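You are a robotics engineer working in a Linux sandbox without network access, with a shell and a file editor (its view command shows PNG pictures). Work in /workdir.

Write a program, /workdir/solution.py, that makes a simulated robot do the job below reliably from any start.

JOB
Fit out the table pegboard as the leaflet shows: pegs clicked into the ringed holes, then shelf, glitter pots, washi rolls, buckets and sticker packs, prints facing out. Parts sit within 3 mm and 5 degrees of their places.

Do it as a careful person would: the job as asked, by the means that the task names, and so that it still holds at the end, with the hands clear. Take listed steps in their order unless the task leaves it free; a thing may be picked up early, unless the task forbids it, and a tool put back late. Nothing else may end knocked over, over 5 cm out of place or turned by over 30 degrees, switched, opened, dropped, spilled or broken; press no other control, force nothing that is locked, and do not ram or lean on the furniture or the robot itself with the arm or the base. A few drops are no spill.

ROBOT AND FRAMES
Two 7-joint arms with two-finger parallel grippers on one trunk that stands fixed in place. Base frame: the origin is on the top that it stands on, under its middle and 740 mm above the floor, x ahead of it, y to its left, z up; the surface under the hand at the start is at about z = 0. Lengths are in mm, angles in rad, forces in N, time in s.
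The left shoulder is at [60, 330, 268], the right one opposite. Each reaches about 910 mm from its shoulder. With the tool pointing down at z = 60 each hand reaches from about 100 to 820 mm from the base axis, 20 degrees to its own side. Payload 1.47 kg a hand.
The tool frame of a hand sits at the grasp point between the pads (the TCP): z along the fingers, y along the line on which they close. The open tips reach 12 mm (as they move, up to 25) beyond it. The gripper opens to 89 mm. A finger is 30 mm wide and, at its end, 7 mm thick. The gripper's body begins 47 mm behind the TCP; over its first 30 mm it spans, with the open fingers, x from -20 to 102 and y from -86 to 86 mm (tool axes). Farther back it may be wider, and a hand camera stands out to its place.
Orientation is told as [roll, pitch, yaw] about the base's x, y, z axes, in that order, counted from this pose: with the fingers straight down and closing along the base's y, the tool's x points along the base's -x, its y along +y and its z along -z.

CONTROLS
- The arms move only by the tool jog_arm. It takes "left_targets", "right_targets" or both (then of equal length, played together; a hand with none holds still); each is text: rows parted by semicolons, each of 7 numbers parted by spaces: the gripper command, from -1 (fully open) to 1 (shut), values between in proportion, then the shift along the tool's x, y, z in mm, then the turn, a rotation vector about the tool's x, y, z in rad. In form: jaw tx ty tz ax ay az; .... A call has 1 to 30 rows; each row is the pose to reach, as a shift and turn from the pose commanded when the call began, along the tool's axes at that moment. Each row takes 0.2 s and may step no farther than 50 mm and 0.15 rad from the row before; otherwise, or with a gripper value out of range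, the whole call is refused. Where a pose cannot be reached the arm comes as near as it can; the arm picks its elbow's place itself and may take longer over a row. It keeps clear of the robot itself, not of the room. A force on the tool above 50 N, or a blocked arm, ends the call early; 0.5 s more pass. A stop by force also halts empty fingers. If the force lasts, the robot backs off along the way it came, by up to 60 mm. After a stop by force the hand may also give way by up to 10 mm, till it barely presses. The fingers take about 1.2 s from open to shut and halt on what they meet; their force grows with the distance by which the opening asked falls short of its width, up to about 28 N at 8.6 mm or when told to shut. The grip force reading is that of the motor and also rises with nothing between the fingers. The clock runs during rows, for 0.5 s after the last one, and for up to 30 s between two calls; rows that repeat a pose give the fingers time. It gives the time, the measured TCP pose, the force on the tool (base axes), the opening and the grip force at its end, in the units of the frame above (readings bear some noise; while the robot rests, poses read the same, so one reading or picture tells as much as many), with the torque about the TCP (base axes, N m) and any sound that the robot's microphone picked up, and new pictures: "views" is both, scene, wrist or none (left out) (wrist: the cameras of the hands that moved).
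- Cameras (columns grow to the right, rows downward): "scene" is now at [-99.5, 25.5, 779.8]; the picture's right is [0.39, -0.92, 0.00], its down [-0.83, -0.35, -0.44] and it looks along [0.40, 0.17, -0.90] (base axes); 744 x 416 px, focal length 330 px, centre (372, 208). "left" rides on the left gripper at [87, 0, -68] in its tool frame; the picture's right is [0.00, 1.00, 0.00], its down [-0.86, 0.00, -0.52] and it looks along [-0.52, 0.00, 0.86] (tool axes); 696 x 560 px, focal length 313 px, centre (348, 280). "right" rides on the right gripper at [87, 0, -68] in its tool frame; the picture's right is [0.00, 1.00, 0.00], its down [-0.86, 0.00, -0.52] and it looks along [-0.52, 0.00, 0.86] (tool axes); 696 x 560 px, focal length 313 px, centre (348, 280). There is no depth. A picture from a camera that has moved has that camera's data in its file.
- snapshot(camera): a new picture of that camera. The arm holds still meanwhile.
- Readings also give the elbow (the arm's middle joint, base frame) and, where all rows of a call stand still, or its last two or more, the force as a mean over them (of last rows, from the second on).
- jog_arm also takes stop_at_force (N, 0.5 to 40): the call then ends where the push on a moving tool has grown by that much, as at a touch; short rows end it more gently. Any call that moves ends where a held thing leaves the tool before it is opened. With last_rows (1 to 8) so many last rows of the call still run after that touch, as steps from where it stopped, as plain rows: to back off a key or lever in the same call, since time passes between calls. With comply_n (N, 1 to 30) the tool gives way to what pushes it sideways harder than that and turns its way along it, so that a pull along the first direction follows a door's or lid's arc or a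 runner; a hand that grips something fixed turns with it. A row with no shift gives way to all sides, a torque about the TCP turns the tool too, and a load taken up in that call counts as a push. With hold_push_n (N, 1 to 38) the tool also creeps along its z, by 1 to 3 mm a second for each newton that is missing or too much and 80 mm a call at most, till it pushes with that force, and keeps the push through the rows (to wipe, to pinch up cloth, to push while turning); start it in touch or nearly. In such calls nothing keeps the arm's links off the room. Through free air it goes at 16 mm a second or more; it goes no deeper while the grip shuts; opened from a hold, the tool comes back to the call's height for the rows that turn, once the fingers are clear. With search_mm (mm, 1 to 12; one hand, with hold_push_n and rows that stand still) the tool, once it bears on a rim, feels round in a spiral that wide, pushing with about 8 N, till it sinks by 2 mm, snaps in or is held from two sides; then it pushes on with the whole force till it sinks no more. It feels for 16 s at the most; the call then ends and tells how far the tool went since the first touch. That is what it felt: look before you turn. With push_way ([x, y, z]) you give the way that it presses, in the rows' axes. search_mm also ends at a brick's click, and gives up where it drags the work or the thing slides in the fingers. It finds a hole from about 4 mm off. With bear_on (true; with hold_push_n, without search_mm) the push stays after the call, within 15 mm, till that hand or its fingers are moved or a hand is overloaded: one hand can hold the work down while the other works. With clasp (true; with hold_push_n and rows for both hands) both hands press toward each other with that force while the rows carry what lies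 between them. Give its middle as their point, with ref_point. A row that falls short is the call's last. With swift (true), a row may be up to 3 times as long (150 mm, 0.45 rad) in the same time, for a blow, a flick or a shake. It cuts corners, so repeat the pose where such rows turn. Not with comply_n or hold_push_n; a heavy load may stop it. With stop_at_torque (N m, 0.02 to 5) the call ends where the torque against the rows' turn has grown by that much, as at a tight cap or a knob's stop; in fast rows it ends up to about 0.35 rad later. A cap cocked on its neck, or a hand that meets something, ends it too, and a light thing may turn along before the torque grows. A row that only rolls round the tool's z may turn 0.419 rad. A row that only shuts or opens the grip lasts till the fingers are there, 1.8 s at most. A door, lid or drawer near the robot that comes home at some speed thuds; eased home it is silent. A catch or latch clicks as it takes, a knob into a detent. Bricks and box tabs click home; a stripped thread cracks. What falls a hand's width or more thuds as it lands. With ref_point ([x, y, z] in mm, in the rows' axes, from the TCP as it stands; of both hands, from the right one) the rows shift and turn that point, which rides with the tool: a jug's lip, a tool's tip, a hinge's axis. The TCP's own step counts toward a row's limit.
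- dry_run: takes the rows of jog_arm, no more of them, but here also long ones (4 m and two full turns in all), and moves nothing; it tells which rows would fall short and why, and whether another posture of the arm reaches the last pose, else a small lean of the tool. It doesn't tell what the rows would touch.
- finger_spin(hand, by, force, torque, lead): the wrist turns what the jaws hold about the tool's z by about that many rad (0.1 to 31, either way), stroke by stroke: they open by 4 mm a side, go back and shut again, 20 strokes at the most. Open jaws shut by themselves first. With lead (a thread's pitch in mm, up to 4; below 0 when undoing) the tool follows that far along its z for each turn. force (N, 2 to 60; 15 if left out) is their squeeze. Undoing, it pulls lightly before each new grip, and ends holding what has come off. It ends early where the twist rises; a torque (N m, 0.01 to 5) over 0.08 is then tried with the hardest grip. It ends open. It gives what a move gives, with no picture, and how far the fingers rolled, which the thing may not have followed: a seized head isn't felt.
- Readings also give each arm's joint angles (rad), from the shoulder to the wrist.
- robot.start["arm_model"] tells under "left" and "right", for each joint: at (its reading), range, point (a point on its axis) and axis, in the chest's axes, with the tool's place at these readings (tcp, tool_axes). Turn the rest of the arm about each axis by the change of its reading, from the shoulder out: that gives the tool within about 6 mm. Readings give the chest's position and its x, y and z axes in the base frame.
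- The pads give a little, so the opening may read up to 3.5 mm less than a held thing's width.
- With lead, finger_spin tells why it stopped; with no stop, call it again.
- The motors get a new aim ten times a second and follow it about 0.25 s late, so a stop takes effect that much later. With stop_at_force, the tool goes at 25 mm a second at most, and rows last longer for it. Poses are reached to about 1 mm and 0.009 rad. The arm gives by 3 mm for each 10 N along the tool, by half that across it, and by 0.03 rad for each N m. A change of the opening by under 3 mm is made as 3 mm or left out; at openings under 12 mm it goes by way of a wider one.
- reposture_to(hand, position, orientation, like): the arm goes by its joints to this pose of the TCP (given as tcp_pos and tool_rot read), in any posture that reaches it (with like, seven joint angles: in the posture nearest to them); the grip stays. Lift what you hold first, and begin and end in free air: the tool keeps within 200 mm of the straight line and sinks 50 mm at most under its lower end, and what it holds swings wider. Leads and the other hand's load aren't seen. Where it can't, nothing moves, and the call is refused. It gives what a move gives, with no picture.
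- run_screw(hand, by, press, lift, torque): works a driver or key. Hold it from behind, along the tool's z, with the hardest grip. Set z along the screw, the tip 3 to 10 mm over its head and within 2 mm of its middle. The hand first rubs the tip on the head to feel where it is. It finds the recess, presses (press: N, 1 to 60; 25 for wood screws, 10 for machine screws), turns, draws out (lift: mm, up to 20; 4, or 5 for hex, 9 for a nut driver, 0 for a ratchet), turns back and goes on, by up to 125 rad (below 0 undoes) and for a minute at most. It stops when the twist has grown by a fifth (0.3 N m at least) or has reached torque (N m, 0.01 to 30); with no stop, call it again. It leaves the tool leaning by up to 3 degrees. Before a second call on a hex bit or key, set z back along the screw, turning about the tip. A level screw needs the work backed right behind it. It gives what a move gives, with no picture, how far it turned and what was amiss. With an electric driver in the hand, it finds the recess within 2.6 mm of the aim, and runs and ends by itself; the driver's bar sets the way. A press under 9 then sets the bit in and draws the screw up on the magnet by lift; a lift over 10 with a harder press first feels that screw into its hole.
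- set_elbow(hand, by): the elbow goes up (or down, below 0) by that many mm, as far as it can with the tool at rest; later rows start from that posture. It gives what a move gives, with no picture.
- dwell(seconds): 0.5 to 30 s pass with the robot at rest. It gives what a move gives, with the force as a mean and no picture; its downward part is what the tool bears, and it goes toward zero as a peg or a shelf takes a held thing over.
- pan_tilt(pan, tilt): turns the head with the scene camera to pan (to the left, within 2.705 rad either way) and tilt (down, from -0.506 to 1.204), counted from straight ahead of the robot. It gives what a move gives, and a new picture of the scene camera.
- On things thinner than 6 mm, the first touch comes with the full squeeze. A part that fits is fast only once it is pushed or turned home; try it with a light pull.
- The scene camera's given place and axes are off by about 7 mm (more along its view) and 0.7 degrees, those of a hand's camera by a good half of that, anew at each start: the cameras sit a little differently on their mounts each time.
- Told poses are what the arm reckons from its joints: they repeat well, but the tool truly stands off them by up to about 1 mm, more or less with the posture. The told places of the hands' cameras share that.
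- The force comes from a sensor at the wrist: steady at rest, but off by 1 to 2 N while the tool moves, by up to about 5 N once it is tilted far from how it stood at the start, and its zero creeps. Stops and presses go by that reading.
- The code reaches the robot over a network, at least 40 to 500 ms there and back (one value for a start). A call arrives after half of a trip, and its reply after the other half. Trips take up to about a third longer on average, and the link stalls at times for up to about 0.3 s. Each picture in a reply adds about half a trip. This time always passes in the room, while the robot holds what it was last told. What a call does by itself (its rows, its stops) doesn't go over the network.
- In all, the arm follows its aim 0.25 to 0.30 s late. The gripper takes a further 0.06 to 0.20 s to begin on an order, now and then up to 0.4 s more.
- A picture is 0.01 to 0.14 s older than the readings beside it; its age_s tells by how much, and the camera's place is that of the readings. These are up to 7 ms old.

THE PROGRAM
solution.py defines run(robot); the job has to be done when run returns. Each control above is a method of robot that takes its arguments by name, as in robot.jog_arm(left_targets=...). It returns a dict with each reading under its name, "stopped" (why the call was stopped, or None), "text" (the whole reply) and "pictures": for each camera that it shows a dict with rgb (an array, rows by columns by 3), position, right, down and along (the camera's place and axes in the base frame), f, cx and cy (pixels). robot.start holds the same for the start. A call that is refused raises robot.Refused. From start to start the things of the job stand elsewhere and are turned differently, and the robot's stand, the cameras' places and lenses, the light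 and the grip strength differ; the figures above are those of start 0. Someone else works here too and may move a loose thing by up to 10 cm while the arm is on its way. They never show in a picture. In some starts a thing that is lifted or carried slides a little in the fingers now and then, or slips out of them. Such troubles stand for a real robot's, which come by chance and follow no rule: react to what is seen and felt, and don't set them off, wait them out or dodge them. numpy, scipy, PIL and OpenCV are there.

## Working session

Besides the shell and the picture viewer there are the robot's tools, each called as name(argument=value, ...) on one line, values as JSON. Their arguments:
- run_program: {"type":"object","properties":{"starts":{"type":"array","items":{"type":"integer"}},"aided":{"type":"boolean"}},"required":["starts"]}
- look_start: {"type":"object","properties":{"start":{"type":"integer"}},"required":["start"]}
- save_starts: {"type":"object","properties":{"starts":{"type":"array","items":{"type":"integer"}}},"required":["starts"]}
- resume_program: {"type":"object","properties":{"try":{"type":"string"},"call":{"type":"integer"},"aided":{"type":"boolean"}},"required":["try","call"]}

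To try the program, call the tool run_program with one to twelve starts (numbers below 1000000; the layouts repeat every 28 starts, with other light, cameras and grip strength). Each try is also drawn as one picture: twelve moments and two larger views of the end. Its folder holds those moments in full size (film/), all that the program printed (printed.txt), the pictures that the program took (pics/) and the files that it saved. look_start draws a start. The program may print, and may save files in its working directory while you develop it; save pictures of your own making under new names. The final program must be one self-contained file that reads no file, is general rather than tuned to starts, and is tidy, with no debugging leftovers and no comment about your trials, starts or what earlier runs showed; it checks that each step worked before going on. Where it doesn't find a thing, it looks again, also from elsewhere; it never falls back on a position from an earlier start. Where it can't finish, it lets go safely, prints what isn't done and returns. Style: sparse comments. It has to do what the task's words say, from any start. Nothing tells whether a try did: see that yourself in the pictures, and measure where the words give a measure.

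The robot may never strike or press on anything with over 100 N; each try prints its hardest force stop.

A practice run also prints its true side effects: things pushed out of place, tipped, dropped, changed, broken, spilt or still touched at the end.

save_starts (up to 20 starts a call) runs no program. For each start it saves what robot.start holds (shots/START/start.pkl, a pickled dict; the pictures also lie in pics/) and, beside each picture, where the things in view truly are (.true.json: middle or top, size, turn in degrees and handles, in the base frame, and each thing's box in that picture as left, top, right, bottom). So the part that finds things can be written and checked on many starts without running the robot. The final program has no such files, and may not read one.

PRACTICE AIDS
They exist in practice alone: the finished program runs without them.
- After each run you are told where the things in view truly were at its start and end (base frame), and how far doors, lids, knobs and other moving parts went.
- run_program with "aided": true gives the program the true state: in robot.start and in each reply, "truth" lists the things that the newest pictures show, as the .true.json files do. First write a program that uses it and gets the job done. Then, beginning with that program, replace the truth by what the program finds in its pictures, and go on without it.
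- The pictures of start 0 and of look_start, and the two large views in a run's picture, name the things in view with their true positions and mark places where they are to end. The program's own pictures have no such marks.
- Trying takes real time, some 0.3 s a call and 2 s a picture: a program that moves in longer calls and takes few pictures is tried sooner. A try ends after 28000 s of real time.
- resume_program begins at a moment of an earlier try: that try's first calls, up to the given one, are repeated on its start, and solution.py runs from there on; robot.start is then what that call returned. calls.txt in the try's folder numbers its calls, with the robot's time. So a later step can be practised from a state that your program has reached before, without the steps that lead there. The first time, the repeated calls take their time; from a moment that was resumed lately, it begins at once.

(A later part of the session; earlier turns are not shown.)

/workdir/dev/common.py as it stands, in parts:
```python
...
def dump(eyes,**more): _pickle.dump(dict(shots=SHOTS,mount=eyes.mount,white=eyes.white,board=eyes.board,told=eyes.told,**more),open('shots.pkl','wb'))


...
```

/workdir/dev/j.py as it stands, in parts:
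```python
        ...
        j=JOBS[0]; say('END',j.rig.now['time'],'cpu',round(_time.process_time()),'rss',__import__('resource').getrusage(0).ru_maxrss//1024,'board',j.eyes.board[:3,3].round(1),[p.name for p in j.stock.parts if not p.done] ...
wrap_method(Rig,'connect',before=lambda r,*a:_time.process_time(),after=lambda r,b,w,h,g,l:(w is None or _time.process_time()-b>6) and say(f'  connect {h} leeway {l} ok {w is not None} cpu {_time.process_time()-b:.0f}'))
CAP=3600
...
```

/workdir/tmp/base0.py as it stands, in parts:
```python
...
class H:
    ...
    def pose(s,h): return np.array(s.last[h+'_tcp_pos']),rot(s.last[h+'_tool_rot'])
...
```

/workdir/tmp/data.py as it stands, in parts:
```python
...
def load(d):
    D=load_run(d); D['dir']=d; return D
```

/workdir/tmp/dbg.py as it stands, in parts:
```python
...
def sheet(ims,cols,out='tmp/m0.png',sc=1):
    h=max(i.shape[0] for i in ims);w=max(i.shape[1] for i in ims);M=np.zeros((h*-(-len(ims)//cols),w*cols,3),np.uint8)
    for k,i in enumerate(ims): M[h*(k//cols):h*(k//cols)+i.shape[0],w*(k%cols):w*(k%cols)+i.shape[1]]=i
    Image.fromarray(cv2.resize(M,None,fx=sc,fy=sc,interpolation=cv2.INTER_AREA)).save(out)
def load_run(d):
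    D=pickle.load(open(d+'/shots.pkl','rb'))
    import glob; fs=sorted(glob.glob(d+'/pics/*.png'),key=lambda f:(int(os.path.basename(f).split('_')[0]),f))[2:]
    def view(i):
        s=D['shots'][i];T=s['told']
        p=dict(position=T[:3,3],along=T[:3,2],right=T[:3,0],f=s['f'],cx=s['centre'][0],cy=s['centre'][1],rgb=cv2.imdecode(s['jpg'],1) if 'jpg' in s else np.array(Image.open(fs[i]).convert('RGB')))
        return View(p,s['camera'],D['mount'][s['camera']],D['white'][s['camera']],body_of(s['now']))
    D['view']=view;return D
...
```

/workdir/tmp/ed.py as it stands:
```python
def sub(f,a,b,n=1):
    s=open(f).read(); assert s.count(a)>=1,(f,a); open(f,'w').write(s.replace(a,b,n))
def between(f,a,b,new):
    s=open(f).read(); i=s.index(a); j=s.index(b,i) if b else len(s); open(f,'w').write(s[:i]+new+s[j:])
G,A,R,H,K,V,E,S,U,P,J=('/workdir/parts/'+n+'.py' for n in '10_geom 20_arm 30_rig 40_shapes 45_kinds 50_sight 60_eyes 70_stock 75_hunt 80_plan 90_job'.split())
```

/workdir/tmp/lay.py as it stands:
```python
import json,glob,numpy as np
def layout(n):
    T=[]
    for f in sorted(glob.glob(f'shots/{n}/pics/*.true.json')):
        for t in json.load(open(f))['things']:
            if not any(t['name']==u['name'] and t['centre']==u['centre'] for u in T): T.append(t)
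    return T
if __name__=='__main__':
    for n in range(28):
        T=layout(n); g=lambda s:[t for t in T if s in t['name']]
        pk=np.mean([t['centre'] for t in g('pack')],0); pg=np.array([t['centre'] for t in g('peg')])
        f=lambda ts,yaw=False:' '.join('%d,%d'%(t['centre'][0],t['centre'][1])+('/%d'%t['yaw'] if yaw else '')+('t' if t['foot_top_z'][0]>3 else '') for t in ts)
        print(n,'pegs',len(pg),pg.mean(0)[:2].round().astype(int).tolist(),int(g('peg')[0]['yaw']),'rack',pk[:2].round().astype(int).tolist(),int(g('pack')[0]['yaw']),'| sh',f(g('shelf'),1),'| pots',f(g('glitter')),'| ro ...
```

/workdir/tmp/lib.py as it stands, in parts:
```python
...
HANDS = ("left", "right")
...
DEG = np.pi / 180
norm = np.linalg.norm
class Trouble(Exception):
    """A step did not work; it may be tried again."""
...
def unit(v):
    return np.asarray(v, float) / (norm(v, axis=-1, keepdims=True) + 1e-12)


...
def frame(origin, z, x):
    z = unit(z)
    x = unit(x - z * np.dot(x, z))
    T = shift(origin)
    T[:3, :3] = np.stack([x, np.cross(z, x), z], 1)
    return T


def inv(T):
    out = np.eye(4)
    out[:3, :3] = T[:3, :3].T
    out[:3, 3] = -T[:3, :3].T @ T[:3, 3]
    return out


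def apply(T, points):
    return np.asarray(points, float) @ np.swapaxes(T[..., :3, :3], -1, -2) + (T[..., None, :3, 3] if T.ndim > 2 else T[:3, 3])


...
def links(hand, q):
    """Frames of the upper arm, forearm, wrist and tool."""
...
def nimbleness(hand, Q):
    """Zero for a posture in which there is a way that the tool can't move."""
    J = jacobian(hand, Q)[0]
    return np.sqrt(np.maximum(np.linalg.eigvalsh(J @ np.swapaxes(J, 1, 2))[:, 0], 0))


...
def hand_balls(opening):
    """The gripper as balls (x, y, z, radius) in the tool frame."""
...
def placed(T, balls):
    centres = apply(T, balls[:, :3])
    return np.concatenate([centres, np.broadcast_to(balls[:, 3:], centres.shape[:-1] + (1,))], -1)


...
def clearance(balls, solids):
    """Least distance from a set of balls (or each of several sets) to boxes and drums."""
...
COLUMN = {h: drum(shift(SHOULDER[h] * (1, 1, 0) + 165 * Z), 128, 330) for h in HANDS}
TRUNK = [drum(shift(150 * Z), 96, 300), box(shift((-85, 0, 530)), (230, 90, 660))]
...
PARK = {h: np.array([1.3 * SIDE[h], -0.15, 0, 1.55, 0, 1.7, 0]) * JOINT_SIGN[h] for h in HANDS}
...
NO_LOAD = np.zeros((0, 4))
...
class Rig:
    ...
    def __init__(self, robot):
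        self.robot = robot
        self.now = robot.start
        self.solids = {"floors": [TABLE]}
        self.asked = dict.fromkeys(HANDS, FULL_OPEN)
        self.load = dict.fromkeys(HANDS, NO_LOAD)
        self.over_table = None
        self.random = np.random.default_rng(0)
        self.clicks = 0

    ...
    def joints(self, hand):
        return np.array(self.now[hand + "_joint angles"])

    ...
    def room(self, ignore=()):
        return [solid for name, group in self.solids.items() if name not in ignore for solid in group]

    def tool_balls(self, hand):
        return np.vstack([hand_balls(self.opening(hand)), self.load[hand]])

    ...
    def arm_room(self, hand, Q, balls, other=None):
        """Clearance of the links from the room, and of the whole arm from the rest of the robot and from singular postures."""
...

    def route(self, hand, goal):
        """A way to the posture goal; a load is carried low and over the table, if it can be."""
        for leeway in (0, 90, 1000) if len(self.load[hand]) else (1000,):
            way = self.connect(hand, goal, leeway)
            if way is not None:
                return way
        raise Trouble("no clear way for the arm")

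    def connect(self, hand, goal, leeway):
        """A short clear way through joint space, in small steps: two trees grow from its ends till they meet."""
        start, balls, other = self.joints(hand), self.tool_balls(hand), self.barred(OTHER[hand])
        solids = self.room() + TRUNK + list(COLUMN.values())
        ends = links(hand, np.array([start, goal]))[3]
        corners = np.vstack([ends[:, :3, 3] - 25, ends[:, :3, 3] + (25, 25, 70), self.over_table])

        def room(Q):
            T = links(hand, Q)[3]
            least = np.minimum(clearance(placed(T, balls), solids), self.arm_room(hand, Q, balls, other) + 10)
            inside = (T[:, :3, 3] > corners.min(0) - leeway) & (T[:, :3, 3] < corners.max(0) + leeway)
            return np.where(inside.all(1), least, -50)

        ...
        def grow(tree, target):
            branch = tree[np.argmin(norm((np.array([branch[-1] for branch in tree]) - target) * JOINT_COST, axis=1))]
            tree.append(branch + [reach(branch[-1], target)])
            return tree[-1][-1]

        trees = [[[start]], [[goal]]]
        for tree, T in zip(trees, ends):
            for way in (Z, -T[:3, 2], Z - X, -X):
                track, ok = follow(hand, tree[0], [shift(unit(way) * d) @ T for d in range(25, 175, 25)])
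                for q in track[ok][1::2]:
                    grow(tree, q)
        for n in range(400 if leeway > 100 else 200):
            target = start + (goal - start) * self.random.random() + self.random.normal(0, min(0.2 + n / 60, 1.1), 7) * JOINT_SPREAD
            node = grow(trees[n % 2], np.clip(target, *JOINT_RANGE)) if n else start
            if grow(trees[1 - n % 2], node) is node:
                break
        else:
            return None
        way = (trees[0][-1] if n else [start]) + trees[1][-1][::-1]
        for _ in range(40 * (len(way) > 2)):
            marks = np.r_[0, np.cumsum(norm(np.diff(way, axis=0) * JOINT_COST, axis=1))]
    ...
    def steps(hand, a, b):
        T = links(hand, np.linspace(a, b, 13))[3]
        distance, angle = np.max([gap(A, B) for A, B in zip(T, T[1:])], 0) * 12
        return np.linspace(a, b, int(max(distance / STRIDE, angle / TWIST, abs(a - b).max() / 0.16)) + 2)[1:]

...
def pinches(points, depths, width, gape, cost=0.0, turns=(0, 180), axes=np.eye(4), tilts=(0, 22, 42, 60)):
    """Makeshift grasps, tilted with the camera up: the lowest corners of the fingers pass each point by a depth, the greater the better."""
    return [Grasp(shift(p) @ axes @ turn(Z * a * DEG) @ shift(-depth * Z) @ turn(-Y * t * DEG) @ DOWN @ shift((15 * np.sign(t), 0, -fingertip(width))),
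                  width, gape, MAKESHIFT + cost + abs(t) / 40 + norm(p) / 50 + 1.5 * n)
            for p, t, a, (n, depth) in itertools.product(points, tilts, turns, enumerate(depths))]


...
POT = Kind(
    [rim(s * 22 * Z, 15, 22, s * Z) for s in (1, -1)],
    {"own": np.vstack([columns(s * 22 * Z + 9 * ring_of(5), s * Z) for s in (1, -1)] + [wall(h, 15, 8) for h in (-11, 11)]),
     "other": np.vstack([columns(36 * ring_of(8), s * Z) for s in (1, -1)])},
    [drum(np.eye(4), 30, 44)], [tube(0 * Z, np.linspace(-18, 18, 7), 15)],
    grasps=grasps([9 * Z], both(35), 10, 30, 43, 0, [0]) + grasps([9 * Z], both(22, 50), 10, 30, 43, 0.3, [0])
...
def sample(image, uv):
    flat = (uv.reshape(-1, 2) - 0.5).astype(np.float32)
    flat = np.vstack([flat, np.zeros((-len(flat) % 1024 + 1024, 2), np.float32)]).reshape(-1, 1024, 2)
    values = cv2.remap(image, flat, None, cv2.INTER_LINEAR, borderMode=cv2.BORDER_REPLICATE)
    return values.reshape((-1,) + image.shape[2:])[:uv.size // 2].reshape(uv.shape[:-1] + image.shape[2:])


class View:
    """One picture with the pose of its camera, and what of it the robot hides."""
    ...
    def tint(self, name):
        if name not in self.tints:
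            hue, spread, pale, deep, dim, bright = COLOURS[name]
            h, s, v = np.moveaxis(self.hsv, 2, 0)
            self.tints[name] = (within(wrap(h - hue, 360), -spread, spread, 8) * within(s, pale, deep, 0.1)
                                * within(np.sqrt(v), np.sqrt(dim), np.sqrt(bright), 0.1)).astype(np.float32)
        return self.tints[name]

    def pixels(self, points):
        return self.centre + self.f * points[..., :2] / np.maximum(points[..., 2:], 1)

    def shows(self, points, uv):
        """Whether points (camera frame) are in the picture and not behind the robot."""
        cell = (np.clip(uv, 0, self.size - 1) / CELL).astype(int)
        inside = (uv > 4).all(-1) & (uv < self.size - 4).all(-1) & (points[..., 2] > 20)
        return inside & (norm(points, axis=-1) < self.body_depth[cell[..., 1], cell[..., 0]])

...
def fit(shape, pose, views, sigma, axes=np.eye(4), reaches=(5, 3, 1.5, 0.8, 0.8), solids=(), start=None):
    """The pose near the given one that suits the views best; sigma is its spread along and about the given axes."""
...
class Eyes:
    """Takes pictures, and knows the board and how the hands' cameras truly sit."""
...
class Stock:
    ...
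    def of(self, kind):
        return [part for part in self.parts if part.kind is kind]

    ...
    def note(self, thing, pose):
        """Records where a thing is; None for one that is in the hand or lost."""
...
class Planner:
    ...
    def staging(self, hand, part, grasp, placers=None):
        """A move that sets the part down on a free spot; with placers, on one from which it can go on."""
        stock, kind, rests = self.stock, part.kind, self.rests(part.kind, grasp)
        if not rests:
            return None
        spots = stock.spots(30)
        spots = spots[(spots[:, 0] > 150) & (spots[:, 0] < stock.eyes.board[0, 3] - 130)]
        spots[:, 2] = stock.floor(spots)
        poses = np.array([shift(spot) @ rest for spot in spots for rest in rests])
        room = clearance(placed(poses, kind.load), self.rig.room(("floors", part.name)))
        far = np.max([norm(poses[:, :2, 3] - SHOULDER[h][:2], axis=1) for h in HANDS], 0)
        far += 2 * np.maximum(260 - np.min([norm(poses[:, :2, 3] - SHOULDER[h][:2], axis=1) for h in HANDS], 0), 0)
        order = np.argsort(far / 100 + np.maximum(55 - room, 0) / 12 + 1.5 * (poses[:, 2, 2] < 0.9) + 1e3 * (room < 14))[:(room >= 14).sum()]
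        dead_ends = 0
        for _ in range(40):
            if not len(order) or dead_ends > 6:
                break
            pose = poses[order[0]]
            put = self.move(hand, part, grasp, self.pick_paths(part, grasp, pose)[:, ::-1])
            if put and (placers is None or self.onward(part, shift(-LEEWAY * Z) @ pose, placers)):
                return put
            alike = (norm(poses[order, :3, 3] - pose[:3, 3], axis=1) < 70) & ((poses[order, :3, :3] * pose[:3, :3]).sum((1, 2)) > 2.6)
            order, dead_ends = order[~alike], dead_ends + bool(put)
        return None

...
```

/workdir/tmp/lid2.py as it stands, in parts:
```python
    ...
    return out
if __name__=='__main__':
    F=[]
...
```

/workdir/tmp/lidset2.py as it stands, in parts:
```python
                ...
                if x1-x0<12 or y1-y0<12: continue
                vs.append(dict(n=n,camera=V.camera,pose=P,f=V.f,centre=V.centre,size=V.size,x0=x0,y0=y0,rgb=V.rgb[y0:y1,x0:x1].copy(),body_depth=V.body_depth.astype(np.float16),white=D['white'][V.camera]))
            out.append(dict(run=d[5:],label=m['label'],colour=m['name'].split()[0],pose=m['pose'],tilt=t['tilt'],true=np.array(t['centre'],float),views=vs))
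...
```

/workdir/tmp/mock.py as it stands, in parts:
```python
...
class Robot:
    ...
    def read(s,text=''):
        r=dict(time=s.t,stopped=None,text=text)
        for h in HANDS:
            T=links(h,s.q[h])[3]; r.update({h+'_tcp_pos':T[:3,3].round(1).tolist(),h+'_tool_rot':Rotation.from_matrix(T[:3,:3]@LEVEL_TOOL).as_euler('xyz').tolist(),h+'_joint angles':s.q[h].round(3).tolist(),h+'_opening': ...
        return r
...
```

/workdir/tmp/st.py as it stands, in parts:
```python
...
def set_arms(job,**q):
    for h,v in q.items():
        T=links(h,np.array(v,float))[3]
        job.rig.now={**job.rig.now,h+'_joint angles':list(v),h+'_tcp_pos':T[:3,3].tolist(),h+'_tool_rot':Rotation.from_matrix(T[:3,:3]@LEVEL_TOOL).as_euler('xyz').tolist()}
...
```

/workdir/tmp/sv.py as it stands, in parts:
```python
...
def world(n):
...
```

```bash
cd /workdir && grep -n -v "no clear way" runs/032_start258/log.txt | grep -n -A28 "lidviews gold pot lying" | cut -c1-260; cat tmp/st.py
```

```text
150:150:>>>   lidviews gold pot lying v20l,21l,22l,23l,24l,25l [147, 146, 145, 148, 147, 146] [154.1  10.7  15.   35.3  84.9 -35.3] est-true [-0.9 -0.3 -0. ] yaw -135 tilt 90
151-151:>>> pick gold pot t316 #123 left cost 11.7 p65
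152-152:#124 jog_arm {'left_targets': 1} t=319.6 [] l:[157.2, -39.5, 75.4] F[0.1, 0.2, 0.9] w42.9 q[0.009, 0.55, 1.454, 2.375, -0.885, 1.091, -2.232]
153-153:#125 jog_arm {'left_targets': 11} t=323.2 [] l:[350.0, -130.2, 192.1] F[0.2, 0.1, 0.5] w42.9 q[-0.311, 0.138, 1.36, 2.321, -1.682, 0.421, -1.415]
154-154:#126 reposture_to {'hand': 'left', 'position': [350.3908541355662, -129.49421637514052, 192.26170309517192], 'orientation': [0.1769932590804752, -0.8398226818784958, -0.8404470433455475], 'like': [-0.19518074530684623, 0.08814176331983287, 1.2290165874
155-155:#127 jog_arm {'left_targets': 8} t=327.2 [] l:[373.2, -31.6, 225.3] F[0.2, 0.0, 0.7] w42.9 q[-0.298, -0.401, 0.972, 2.424, -1.941, -0.192, -1.002]
156-156:#128 reposture_to {'hand': 'left', 'position': [372.6608149106055, -32.033068334109615, 226.24334810553498], 'orientation': [0.10716684695090206, -0.8549404537326134, -0.7297648434539232], 'like': [-0.3422539934654357, -0.4035297071777979, 1.0394106363
157-157:#129 jog_arm {'left_targets': 7} t=330.9 [] l:[203.3, -7.5, 146.1] F[0.1, 0.2, 0.7] w42.9 q[-0.082, -0.716, 1.084, 2.609, -2.087, -0.471, -0.567]
158-158:#130 reposture_to {'hand': 'left', 'position': [203.18659619037956, -7.037864347737482, 146.15122614790226], 'orientation': [0.05066425139507774, -0.6092456210574418, -0.8024459302286182], 'like': [-0.14174568724259046, -0.7979312421497152, 1.101543579
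159-159:#131 jog_arm {'left_targets': 2} t=333.6 [] l:[181.7, 3.0, 135.3] F[0.5, 0.1, 0.3] w42.9 q[-0.066, -0.815, 1.096, 2.669, -1.99, -0.557, -0.62]
160-160:#132 reposture_to {'hand': 'left', 'position': [181.96660415924845, 2.931807849969786, 134.86902481564374], 'orientation': [0.042026195854081294, -0.5779915360591719, -0.804227604144817], 'like': [-0.10832763620544958, -0.8636648313117015, 1.1118990702
161-161:#133 jog_arm {'left_targets': 4} t=336.6 [] l:[130.6, 36.4, 105.8] F[0.4, -0.4, 0.5] w42.9 q[0.072, -0.916, 1.105, 2.793, -1.939, -0.641, -0.562]
162-162:#134 reposture_to {'hand': 'left', 'position': [130.61243440083092, 36.307133683219675, 105.88308659700391], 'orientation': [0.012268397083634475, -0.5054682532843444, -0.7952606563457819], 'like': [-0.008073483094026945, -1.06086559879766, 1.142965541
163-163:#135 jog_arm {'left_targets': 4} t=339.6 [] l:[117.6, 47.4, 98.2] F[0.1, -0.2, 0.5] w42.9 q[0.066, -1.023, 1.131, 2.834, -1.866, -0.747, -0.583]
164-164:#136 dwell {'seconds': 0.5} t=341.1 [] 
165-165:#137 snapshot {'camera': 'left'} t=None ['taken'] 
166-166:#138 jog_arm {'left_targets': 4} t=343.5 [] l:[156.2, 86.1, 147.8] F[0.1, 0.1, 0.4] w42.9 q[0.012, -1.049, 0.813, 2.862, -2.082, -0.86, -0.726]
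167-167:#139 dwell {'seconds': 0.5} t=345.0 [] 
168-168:#140 snapshot {'camera': 'left'} t=None ['taken'] 
169-169:#141 jog_arm {'left_targets': 4} t=347.4 [] l:[117.5, 47.9, 97.9] F[0.5, 0.0, 0.6] w42.9 q[0.063, -1.033, 1.134, 2.836, -1.861, -0.754, -0.585]
170-170:>>>   confirm v26l,27l True L0.76 moved [-0.8  1.6  0. ] est-true [-1.6  1.4 -0. ] yaw -135 tilt 90
171-171:>>>   !trouble the arm can't follow fail
172-172:#142 dwell {'seconds': 1.0} t=349.9 [] 
173-173:>>> pick gold pot t350 #142 left cost 13.3 p47
174-174:#143 jog_arm {'left_targets': 1} t=351.8 [] l:[117.2, 48.1, 98.1] F[0.4, -0.1, 0.6] w40.2 q[0.065, -1.031, 1.131, 2.838, -1.861, -0.754, -0.586]
175-175:#144 jog_arm {'left_targets': 30} t=359.7 [] l:[205.9, 121.7, 576.4] F[0.0, -0.4, 1.2] w40.2 q[0.56, -1.59, 0.209, 2.735, -2.503, 0.079, -1.14]
176-176:#145 jog_arm {'left_targets': 5} t=361.6 [] l:[163.1, 104.6, 617.8] F[0.7, -0.4, 1.0] w40.2 q[0.616, -1.595, 0.33, 2.704, -2.704, 0.246, -1.255]
177-177:#146 reposture_to {'hand': 'left', 'position': [164.26033481706236, 105.1515513309146, 617.6949953578916], 'orientation': [2.2923865305872972, -0.30615880050616306, -2.5741564032533075], 'like': [0.9368418211040437, -1.5347674606301636, 0.1980290330917
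178-178:#147 jog_arm {'left_targets': 13} t=367.0 [] l:[-128.1, 107.1, 643.9] F[0.7, -0.1, 0.7] w40.2 q[1.141, -1.698, 0.702, 2.719, -2.826, 0.668, -1.934]
from dbg import *
def job_at(D,call):
    st=D['states'][max(c for c in D['states'] if c<=call)]
    class R: start=dict([s for s in D['shots'] if s['call']<=max(st['calls'],1)][-1]['now'])
    Eyes.__init__=lambda s,r:setattr(s,'rig',r)
    job=Job(R); s=job.stock; e=job.eyes; e.mount=st['mount']; e.white=st['white']; e.told=st['told']; e.sightings=st['sightings']; e.put_board(st['board']); job.rig.asked=st['asked']
    for t,d in zip([*s.trays,*s.parts],st['things']): t.__dict__.update(d)
    for t,d in zip([*s.trays,*s.parts],st['things']): s.note(t,d['pose'])
    if st['hold']: job.keep(st['hold'][0],[p for p in s.parts if p.name==st['hold'][1]][0],Grasp(*st['hold'][2]))
    job.planner.failed=list(st['failed']); job.P={p.name:p for p in s.parts}
    return job
def at(run,start,call):
    D=load_run(f'runs/{run}_start{start}'); return D,job_at(D,call)
def set_arms(job,**q):
    for h,v in q.items():
        T=links(h,np.array(v,float))[3]
        job.rig.now={**job.rig.now,h+'_joint angles':list(v),h+'_tcp_pos':T[:3,3].tolist(),h+'_tool_rot':Rotation.from_matrix(T[:3,:3]@LEVEL_TOOL).as_euler('xyz').tolist()}
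def nearest(job,hand,q,w):
    B=job.rig.body(hand,np.array(q),hand_balls(w)); return sorted(((round(float(clearance(B,s)),1),n) for n,s in job.rig.solids.items() if s))[:4]
```

```bash
cd /workdir && sed -n '179,200p' runs/032_start258/log.txt | cut -c1-420; tail -5 runs/032_start258/log.txt | cut -c1-200; grep -c "connect" runs/032_start258/log.txt
```

```text
#148 reposture_to {'hand': 'left', 'position': [-128.6583688163022, 107.44003570817577, 645.243256143061], 'orientation': [2.9039141894505605, 0.5347922320703296, -2.4116600359429645], 'like': [1.5021475798061512, -1.439250172574276, 0.580804489327962, 2.757153740820518, -2.7438964714838145, 0.8238445463521433, -2.419419394402115]} t=368.6 [] l:[-129.0, 107.6, 645.2] F[0.2, -0.2, 0.4] w40.2 q[1.449, -1.473, 0.604, 2.
#149 jog_arm {'left_targets': 22} t=374.0 [] l:[-168.2, 98.5, 107.2] F[0.1, -0.1, 1.1] w40.2 q[1.463, -1.243, 1.595, 2.786, -2.337, -0.147, -2.395]
#150 reposture_to {'hand': 'left', 'position': [-170.0158448333504, 99.35876771837397, 107.91580298578862], 'orientation': [0.09533131101501358, 1.1381444109054781, 1.5026929586692228], 'like': [1.4400912259687915, -1.2282814542114049, 1.71500425825911, 2.715499922124627, -2.718642766209591, -0.15109383291428813, -1.9077419155507922]} t=375.7 [] l:[-169.8, 99.3, 108.0] F[0.4, 0.3, 0.3] w40.2 q[1.449, -1.23, 1.644, 2.
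#151 jog_arm {'left_targets': 2} t=377.1 [] l:[-149.0, 107.5, 90.5] F[0.2, -0.2, 0.4] w40.2 q[1.435, -1.243, 1.684, 2.747, -2.489, -0.223, -2.149]
#152 reposture_to {'hand': 'left', 'position': [-149.47870218134085, 107.58596207605348, 90.39705656337614], 'orientation': [0.04126605311778009, 1.085789763098322, 1.5303089173398834], 'like': [1.414952811404321, -1.2071284649212748, 1.7608578425718506, 2.708766044948993, -2.719084544288782, -0.21450302707490776, -1.8630827343755043]} t=378.6 [] l:[-149.3, 107.5, 90.3] F[0.1, -0.1, 0.8] w40.2 q[1.417, -1.211, 1.758,
#153 jog_arm {'left_targets': 17} t=383.0 [] l:[88.6, 79.6, 77.9] F[0.2, 0.3, 1.0] w40.2 q[0.775, -1.203, 1.78, 2.827, -2.627, -0.3, -1.868]
#154 dwell {'seconds': 0.5} t=384.5 [] 
#155 snapshot {'camera': 'left'} t=None ['taken'] 
>>>   confirm v28l True L0.65 moved [ 1.5 -1.1  0. ] est-true [-0.1  0.3  0. ] yaw -135 tilt 90
#156 jog_arm {'left_targets': 8, 'stop_at_force': 6.0} t=389.7 [] l:[132.4, 34.5, 40.8] F[0.4, -0.1, 1.1] w40.2 q[0.368, -1.133, 1.939, 2.78, -2.618, 0.038, -1.934]
#157 jog_arm {'left_targets': 2, 'stop_at_force': 6.0} t=391.1 [] l:[135.6, 31.5, 39.9] F[0.3, 0.6, 1.0] w40.2 q[0.342, -1.129, 1.943, 2.775, -2.627, 0.056, -1.937]
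#158 jog_arm {'left_targets': 3} t=393.3 [] l:[135.7, 31.2, 40.0] F[0.6, 0.2, 1.2] w29.2 q[0.342, -1.126, 1.944, 2.779, -2.628, 0.063, -1.937]
#159 jog_arm {'left_targets': 5, 'stop_at_force': 4} t=395.3 [] l:[135.6, 31.9, 57.4] F[0.3, 0.3, 0.8] w29.2 q[0.391, -1.103, 1.861, 2.8, -2.677, 0.031, -1.95]
#160 jog_arm {'left_targets': 3} t=396.8 ["left hand out of reach, approached as far as the arm can: row 3 (row 3: the arm would meet the robot's body; short by 15.0 mm and 0.0 rad)"] l:[135.5, 31.8, 84.2] F[0.6, -0.2, 0.7] w29.2 q[0.463, -1.075, 1.724, 2.819, -2.759, -0.021, -1.969]
>>>  set_down t397 #160 cost 2.3
>>>   connect left leeway 0 ok False cpu 1
>>>   connect left leeway 90 ok False cpu 1
>>>   connect left leeway 1000 ok False cpu 2
>>>   !trouble no clear way for the arm route
>>>   !trouble no clear way for the arm fail
#161 dwell {'seconds': 1.0} t=402.3 [] 
>>>  set_down t402 #161 cost 2.3
>>>   connect left leeway 1000 ok False cpu 2
>>>   !trouble no clear way for the arm route
#176 dwell {'seconds': 1.0} t=519.2 [] 
>>>   !trouble dev end _fit
>>> END 519.2 cpu 180 rss 343 board [574.1 -70.6 100. ] ['peg 1', 'peg 2', 'peg 3', 'peg 4', 'peg 5', 'peg 6', 'peg 7', 'peg 8', 'peg 9', 'shelf', 'gold pot', 'pink pot', 'blue pot', 'black roll', 'pi
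56
```

```bash
cd /workdir && cat > tmp/e.py <<'E'
from ed import *
sub(R,"        self.over_table = None\n","        self.trail = {hand: [] for hand in HANDS}\n        self.over_table = None\n")
between(R,"    def route(self, hand, goal):","        start, balls, other = self.joints(hand), self.tool_balls(hand)",
'''    def route(self, hand, goal):
        """A way to the posture goal; a load is carried low and over the table if it can be, and a tight corner is left as it was entered."""
        for leeway, trail in ([(0, ()), (90, ())] if len(self.load[hand]) else []) + [(1000, ()), (1000, self.trail[hand][:-150:-1])]:
            way = self.connect(hand, goal, leeway, trail)
            if way is not None:
                self.trail[hand] += list(way)
                return way
        raise Trouble("no clear way for the arm")

    def connect(self, hand, goal, leeway, trail):
        """A short clear way through joint space, in small steps: two trees grow from its ends till they meet."""
''')
sub(R,"        for n in range(400 if leeway > 100 else 200):\n","        for q in trail:\n            grow(trees[0], q)\n        for n in range(400 if leeway > 100 else 200):\n")
sub(P,"        order = np.argsort(far / 100 +","        far += 2 * np.maximum(240 - poses[:, 0, 3], 0)\n        order = np.argsort(far / 100 +")
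sub('/workdir/dev/j.py',"after=lambda r,b,w,h,g,l:","after=lambda r,b,w,h,g,l,t:")
E
cd tmp && python e.py; cd ..; ./build.sh dev/j.py; cat > tmp/t1.py <<'E'
import sys; sys.path.insert(0,'tmp')
from st import *
D=load_run('runs/032_start258'); print(sorted(D['states']))
sh=D['shots'][28]
class R: start=dict(sh['now'])
Eyes.__init__=lambda s,r:setattr(s,'rig',r)
import sv
E
grep -n "def dump" -A12 build.sh dev/*.py | head -30; cat build.sh; cat tmp/sv.py | head -40
```

```text
dev/common.py:37:def dump(eyes,**more): _pickle.dump(dict(shots=SHOTS,mount=eyes.mount,white=eyes.white,board=eyes.board,told=eyes.told,**more),open('shots.pkl','wb'))
dev/common.py-38-
dev/common.py-39-
dev/common.py-40-_expect=Rig.expect
dev/common.py-41-def _exp(self,hand,T):
dev/common.py-42-    try: _expect(self,hand,T)
dev/common.py-43-    except Trouble as e:
dev/common.py-44-        print('   !!',e,np.round(gap(self.tool(hand),T),3),'call',self.calls)
dev/common.py-45-        raise
dev/common.py-46-Rig.expect=_exp
dev/common.py-47-Rig.calls=0
#!/bin/bash
# build.sh [dev file]: parts -> solution.py (and tmp/lib.py, the plain parts for offline tools)
cd /workdir; cat parts/*.py > solution.py; cp solution.py tmp/lib.py
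if [ -n "$1" ]; then cat dev/common.py "$@" >> solution.py; fi
python3 -m py_compile solution.py
from dbg import *
from lay import layout
def mk(D):
    class R: start=dict(D['shots'][-1]['now'])
    rig=Rig(R); eyes=Eyes.__new__(Eyes); eyes.rig=rig; eyes.mount=D['mount']; eyes.white=D['white']; eyes.told=D['told']; eyes.put_board(D['board']); return rig,eyes
def world(n):
    st=pickle.load(open(f'shots/{n}/start.pkl','rb'))
    class R: start=st
    rig=Rig(R); eyes=Eyes(rig); B=pickle.load(open('tmp/boards.pkl','rb'))[n]
    eyes.put_board(shift((576 if B[0,3]>551 else 526,B[1,3],100))); S=Stock(rig,eyes); L=layout(n)
    for h in HANDS: rig.now={**rig.now,h+'_joint angles':list(PARK[h])}
    pegs=[t for t in L if 'peg' in t['name']]; B=shift((*pegs[4]['centre'][:2],6))@turn(Z*(pegs[4]['yaw']-90)*DEG)
    pk=[t for t in L if 'pack' in t['name']]; c=np.mean([t['centre'] for t in pk],0); K=shift((c[0],c[1],6))@turn(Z*(pk[0]['yaw']+90)*DEG)
    S.note(S.peg_tray,B@shift((-60,-45,-6))); S.note(S.rack_tray,K@shift((-100,0,-6)))
    for t in L:
        k,c,T=kind_of(t)
        if k is not PEG: S.note([p for p in S.of(k) if p.colour==c][0],T)
    return rig,eyes,S
```

```bash
cd /workdir && cat > tmp/t1.py <<'E'
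import sys; sys.path.insert(0,'tmp')
from st import *
import sv
rig,eyes,S=sv.world(258%28)
class J: pass
j=J(); j.rig=rig
p=S.of(POT)[0]; S.note(p,None)
q0=np.array([0.065, -1.031, 1.131, 2.838, -1.861, -0.754, -0.586]); q1=np.array([0.775, -1.203, 1.78, 2.827, -2.627, -0.3, -1.868]); q2=np.array([0.463, -1.075, 1.724, 2.819, -2.759, -0.021, -1.969])
rig.now={**rig.now,'left_opening':40}
Q=np.array([q0,[0.56, -1.59, 0.209, 2.735, -2.503, 0.079, -1.14],[0.9368, -1.5347, 0.198,2.75,-2.7,.4,-1.6],[1.502, -1.439, 0.5808, 2.757, -2.7439, 0.8238, -2.419],[1.44, -1.228, 1.715, 2.7155, -2.7186, -0.151, -1.9077],[1.415, -1.207, 1.761, 2.709, -2.719, -0.2145, -1.863],q1])
trail=list(np.vstack([rig.steps('left',a,b) for a,b in zip(Q,Q[1:])]))
T=links('left',np.array(trail))[3]
print(rig.arm_room('left',np.array(trail),hand_balls(40)).round(),clearance(placed(T,hand_balls(40)),rig.room()+TRUNK+list(COLUMN.values())).round())
set_arms(j,left=q2)
for load in (0,1):
  rig.load['left']=placed(inv(POT.pinches[47].pose),POT.load) if load else NO_LOAD
  for tr in ((),trail[::-1]):
    t=time.time(); print(load,len(tr),[ (lambda w: w is not None and len(w))(rig.connect('left',PARK['left'],1000,tr)) for _ in range(5)],round(time.time()-t,1))
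print(rig.arm_room('left',q2[None],hand_balls(40)),nimbleness('left',q2[None]))
E
OMP_NUM_THREADS=1 timeout 250 python tmp/t1.py
```

```text
[ 9.  8.  9. 12. 17. 23. 32. 40. 41. 43. 45. 47. 49. 51. 52. 53. 55. 54. 55. 55. 56. 58. 60. 63. 65. 68. 71. 74. 75. 76. 77. 76. 76. 74. 71. 68. 66. 63. 61. 58. 56. 54.
 52. 50. 48. 47. 46. 44. 44. 43. 44. 39. 35. 32. 28. 24. 20. 16. 12.] [ 14.  20.  25.  29.  34.  38.  42.  46.  51.  55.  60.  66.  73.  81.  88.  98. 111. 103.  95.  87.  80.  73.  58.  48.  30.   6.  -9.  -6.   1.  11.  26.  13.   1.
  -9. -12. -11.  -5.  -5.  -5.  -4.  -2.   1.   3.   4.   0.  -6.  18.  43.  57.  63.  66.  50.  35.  10.  -0. -18. -10.  11.  14.]
0 0 [False, False, False, False, False] 11.3
0 59 [False, False, False, False, False] 12.3
1 0 [False, False, False, False, False] 13.1
1 59 [False, False, False, False, False] 13.3
[12.33] [0.13]
```

```bash
cd /workdir && cat >> tmp/t1.py <<'E'
E
python - <<'E'
s=open('/workdir/tmp/t1.py').read()
i=s.index("Q=np.array([q0"); 
s=s[:i]+'''
set_arms(j,left=q0)
for k in range(12):
    w=rig.connect('left',q1,1000,())
    if w is not None: break
print(k,len(w)); trail=list(w)
set_arms(j,left=PARK['left']); w0=rig.connect('left',q0,1000,()); print(w0 is not None)
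if w0 is not None: trail=list(w0)+trail
set_arms(j,left=q2)
print(rig.arm_room('left',q2[None],hand_balls(40)),clearance(placed(links('left',q2)[3],hand_balls(40)),rig.room()+TRUNK+list(COLUMN.values())))
for load in (0,1):
  rig.load['left']=placed(inv(POT.pinches[47].pose),POT.load) if load else NO_LOAD
  for tr in ((),trail[::-1]):
    t=time.time(); print(load,len(tr),[ (lambda w: w is not None and len(w))(rig.connect('left',PARK['left'],1000,tr)) for _ in range(4)],round(time.time()-t,1))
'''
open('/workdir/tmp/t1.py','w').write(s)
E
OMP_NUM_THREADS=1 timeout 250 python tmp/t1.py
```

```text
0 73
True
[12.33] 5.9990630618013725
0 0 [False, False, False, False] 11.6
0 130 [75, 74, 75, 77] 2.0
1 0 [False, False, False, False] 11.0
1 130 [74, 74, 74, 76] 1.9
```

```bash
cd /workdir; cat > tmp/lid5.py <<'E'
import sys,pickle; sys.path.insert(0,'tmp')
from dbg import *
S=[c for c in pickle.load(open('tmp/lid_c.pkl','rb')) if norm(c['pose'][:3,3]-c['true'])<5 and c['views']]
def mk(d):
    V=View.__new__(View); V.pose,V.f,V.centre,V.size,V.body_depth=d['pose'],d['f'],d['centre'],d['size'],d['body_depth'].astype(float)
    V.rgb=np.zeros((*V.size[::-1],3),np.uint8); h,w=d['rgb'].shape[:2]; V.rgb[d['y0']:d['y0']+h,d['x0']:d['x0']+w]=d['rgb']; V.white=d['white']; return V
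def unwrap(V,P):
    T=frame(P[:3,3],P[:3,2],V.pose[:3,3]-P[:3,3]); a,z=np.meshgrid(np.linspace(-60,60,63)*DEG,np.linspace(23,-23,93))
    p=apply(inv(V.pose)@T,np.stack([15*np.cos(a),15*np.sin(a),z],-1).reshape(-1,3)).reshape(*a.shape,3); uv=V.pixels(p)
    s=np.sign((V.pose[:3,3]-P[:3,3])@P[:3,2]); x,y=np.meshgrid(np.linspace(-15.5,15.5,63),np.linspace(-15.5,15.5,63))
    q=apply(inv(V.pose)@T,np.stack([x,y,22*s+0*x],-1).reshape(-1,3)).reshape(*x.shape,3)
    w,f=sample(V.rgb.astype(np.float32),uv),sample(V.rgb.astype(np.float32),V.pixels(q))
    w,f=(np.clip(i*160/np.percentile(i.max(2),50),0,255) for i in (w,f))
    if abs(unit(V.pose[:3,3]-apply(P,22*s*Z))@P[:3,2])<.25 or abs((V.pose[:3,3]-P[:3,3])@P[:3,2])<23: f*=0
    return np.vstack([w,f]).astype(np.uint8),s
if __name__=='__main__':
    ims=[]
    C=[c for c in S if c['label']=='lying'][int(sys.argv[1])::2][:12]
    for c in C:
        for d in c['views'][:4]:
            im,s=unwrap(mk(d),c['pose']); im=cv2.resize(im,None,fx=2,fy=2,interpolation=cv2.INTER_CUBIC); cv2.putText(im,f"{c['run'][-3:]} {s:.0f}",(2,200),0,.4,(255,255,255),1); ims.append(np.pad(im,((1,3),(1,1),(0,0))))
    sheet(ims,12)
E
OMP_NUM_THREADS=1 timeout 200 python tmp/lid5.py 0
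```

```text
(no output)
```

View /workdir/tmp/m0.png

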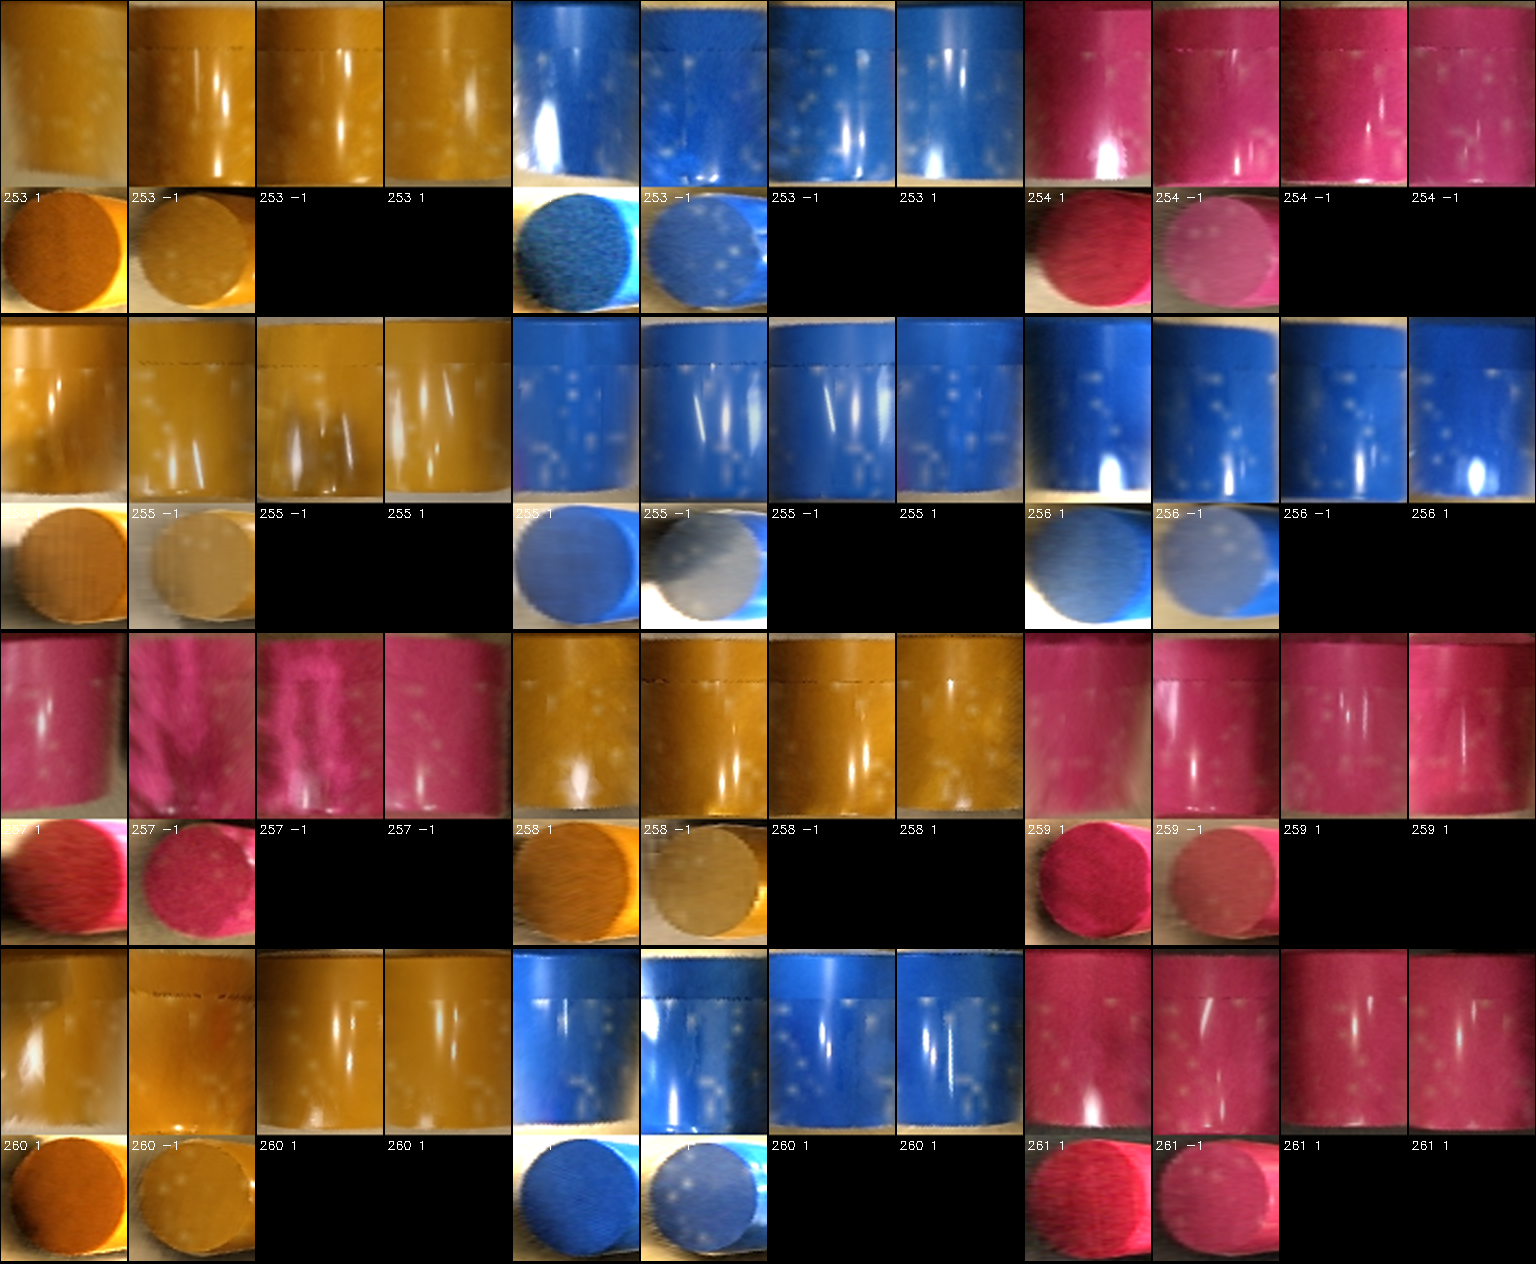

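```bash
cd /workdir && cat > tmp/lid6.py <<'E'
from lid5 import *
def mkv(d):
    rgb=np.zeros((*d['size'][::-1],3),np.uint8); h,w=d['rgb'].shape[:2]; rgb[d['y0']:d['y0']+h,d['x0']:d['x0']+w]=d['rgb']; T=d['pose']
    V=View(dict(position=T[:3,3],along=T[:3,2],right=T[:3,0],f=d['f'],cx=d['centre'][0],cy=d['centre'][1],rgb=rgb),d['camera'],np.eye(4),d['white'],np.zeros((0,4))); V.body_depth=d['body_depth'].astype(float); return V
A,Zg=np.meshgrid(np.linspace(-50,50,53)*DEG,np.linspace(-22,22,89))
WALL=np.dstack([15*np.cos(A),15*np.sin(A),Zg]); FX,FY=np.meshgrid(*[np.linspace(-15,15,61)]*2)
out=[]
for c in S:
    for k,d in enumerate(c['views']):
        V=mkv(d); P=fit(POT,c['pose'],[V],(1,1,1,.01,.01,.01),reaches=(2,1.2,.8,.8))
        eye=V.pose[:3,3]-P[:3,3]; T=frame(P[:3,3],P[:3,2],eye); e=eye@T[:3,:3]; s=np.sign(e[2])
        def grab(G):
            p=apply(inv(V.pose)@T,G.reshape(-1,3)).reshape(G.shape); uv=V.pixels(p)
            return sample(V.rgb.astype(np.float32),uv),V.shows(p,uv),sample(V.tint(c['colour']),uv)
        out.append(dict(run=c['run'][-3:],label=c['label'],colour=c['colour'],k=k,s=s,e=e,wall=grab(WALL),face=grab(np.dstack([FX,FY,22*s+0*FX]))))
pickle.dump(out,open('tmp/lidU.pkl','wb')); print(len(out))
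E
OMP_NUM_THREADS=1 timeout 400 python tmp/lid6.py
cat > tmp/lid7.py <<'E'
import pickle,numpy as np,cv2,itertools,collections
np.set_printoptions(suppress=True,precision=2,linewidth=190)
U=pickle.load(open('tmp/lidU.pkl','rb')); norm=np.linalg.norm
z=np.linspace(-22,22,89); FX,FY=np.meshgrid(*[np.linspace(-15,15,61)]*2); IN=FX**2+FY**2<11.5**2
G=lambda g,s:cv2.GaussianBlur(g,(0,0),s*2)
def blobs(g,sg):
    g=G(g,sg); xx,xy,yy=(cv2.Sobel(g,cv2.CV_32F,i,2-i,ksize=3,scale=sg**2) for i in (2,1,0))
    an=np.hypot((xx-yy)/2,xy); return np.maximum(-(xx+yy)/2-an,0),np.maximum((xx+yy)/2-an,0)
def feats(u,c0=40,sg=.8):
    g=np.log(u['wall'][0]+c0).mean(2); f=np.log(u['face'][0]+c0).mean(2); e=u['e']
    cw=(e[0]-15)/norm(e-(15,0,0)); cf=(abs(e[2])-22)/norm(e-(0,0,22*u['s']))
    br,dk=blobs(g,sg); top,bot=(z>13)&(z<19.5),(z<-13)&(z>-19.5)
    q=lambda a,p=97:np.percentile(a,p)*1000
    band=np.log((q(br[bot])+.5)/(q(br[top])+.5))
    d=abs(cv2.Sobel(G(g,.35),cv2.CV_32F,0,1)).mean(1)
    d2=abs(cv2.Sobel(G(g,.35),cv2.CV_32F,0,2)).mean(1)
    d3=np.sqrt(abs(cv2.Sobel(G(g,.35),cv2.CV_32F,0,1))).mean(1)
    sm=lambda d:np.log(d[(z>9.9)&(z<12.6)].max()/d[(z<-9.9)&(z>-12.6)].max())
    pk=lambda d:np.log(d[(z>9.9)&(z<12.6)].max()/np.median(d[(z>6)&(z<17)]))-np.log(d[(z<-9.9)&(z>-12.6)].max()/np.median(d[(z<-6)&(z>-17)]))
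    br,dk=blobs(f,sg); face=np.log((q(br[IN],98)+.5)/(q(dk[IN],98)+.5))
    return dict(cw=cw,cf=cf,band=band,seam=sm(d),seam2=sm(d2),seam3=sm(d3),pk=pk(d),pk2=pk(d2),face=face,fb=q(br[IN],98),vis=u['wall'][1].mean(),own=u['wall'][2].mean())
if __name__=='__main__':
    F=[feats(u) for u in U]; pc=lambda v:np.percentile(v,(0,3,10,25,50,75,90,100))
    for lab in ('up','lying','down'):
        for n in ('band','seam','seam2','seam3','pk','pk2'):
            for s in (1,-1):
                v=[f[n] for u,f in zip(U,F) if u['label']==lab and f['cw']>.45 and u['s']==s]
                if v: print(f'{lab:6}{n:6}{s:3}',len(v),pc(v),f'{np.mean(v)/np.std(v):.2f}')
    for lab in ('up','lying','down'):
        for s in (1,-1):
            for n in ('face','fb'):
                v=[f[n] for u,f in zip(U,F) if u['label']==lab and f['cf']>.45 and u['s']==s]
                if v: print(lab,n,s,len(v),pc(v))
E
OMP_NUM_THREADS=1 python tmp/lid7.py
```

```text
299
up    band    1 54 [-1.54 -0.9  -0.41 -0.09  0.31  0.55  0.77  1.17] 0.45
up    seam    1 54 [-0.42 -0.34 -0.21 -0.08  0.22  0.54  0.73  1.39] 0.66
up    seam2   1 54 [-0.11 -0.07  0.09  0.43  0.74  1.01  1.24  1.83] 1.59
up    seam3   1 54 [-0.25 -0.22 -0.15 -0.07  0.1   0.25  0.38  0.65] 0.51
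up    pk      1 54 [-0.43 -0.11 -0.02  0.15  0.34  0.47  0.7   1.13] 1.09
up    pk2     1 54 [-0.22 -0.12  0.08  0.2   0.41  0.6   0.94  1.42] 1.26
lying band    1 88 [-0.9  -0.62 -0.13  0.53  1.16  1.61  2.04  3.24] 1.30
lying band   -1 74 [-0.02  0.24  0.51  0.85  1.13  1.57  1.84  2.48] 2.15
lying seam    1 88 [-1.43 -0.72 -0.28  0.17  0.39  0.76  0.97  1.46] 0.78
lying seam   -1 74 [-0.59 -0.25 -0.03  0.21  0.62  0.86  1.04  1.64] 1.24
lying seam2   1 88 [-0.57 -0.03  0.21  0.47  0.71  1.02  1.21  1.62] 1.77
lying seam2  -1 74 [-0.24  0.08  0.28  0.54  0.93  1.33  1.65  2.21] 1.80
lying seam3   1 88 [-0.53 -0.36 -0.19  0.03  0.17  0.37  0.49  0.77] 0.69
lying seam3  -1 74 [-0.19 -0.11 -0.03  0.13  0.32  0.45  0.58  0.89] 1.27
lying pk      1 88 [-0.33  0.04  0.14  0.37  0.58  0.84  1.03  1.43] 1.76
lying pk     -1 74 [-0.04  0.01  0.22  0.46  0.78  0.95  1.18  1.42] 2.00
lying pk2     1 88 [-0.2  -0.03  0.18  0.43  0.76  1.05  1.27  1.61] 1.75
lying pk2    -1 74 [-0.05  0.2   0.36  0.61  1.03  1.45  1.65  2.11] 2.03
down  band   -1 42 [-0.54 -0.44 -0.15  0.09  0.42  0.84  1.32  1.58] 0.86
down  seam   -1 42 [-0.29  0.01  0.32  0.69  0.93  1.32  1.56  1.94] 1.96
down  seam2  -1 42 [-0.24 -0.01  0.24  0.85  1.11  1.46  1.76  2.56] 1.85
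down  seam3  -1 42 [-0.18  0.04  0.12  0.34  0.52  0.75  0.84  1.08] 1.91
down  pk     -1 42 [-0.71 -0.51 -0.21  0.15  0.71  1.01  1.12  1.48] 1.10
down  pk2    -1 42 [-0.42 -0.08  0.06  0.52  0.89  1.32  1.59  2.01] 1.57
up face 1 81 [-0.51 -0.35 -0.26 -0.15 -0.02  0.1   0.27  1.1 ]
up fb 1 81 [0.97 1.19 1.56 2.02 3.11 4.65 6.08 7.1 ]
lying face 1 14 [-0.05 -0.03  0.01  0.03  0.12  0.16  0.19  0.22]
lying fb 1 14 [ 3.17  3.29  3.62  4.3   6.41  8.07  9.45 12.45]
lying face -1 9 [0.25 0.25 0.28 0.41 0.99 1.05 1.1  1.11]
lying fb -1 9 [10.07 10.08 10.1  10.51 15.72 18.48 19.23 20.14]
down face -1 56 [0.57 0.85 0.91 1.08 1.28 1.52 1.74 2.  ]
down fb -1 56 [13.01 13.76 14.83 16.69 22.29 28.41 34.55 37.91]
```

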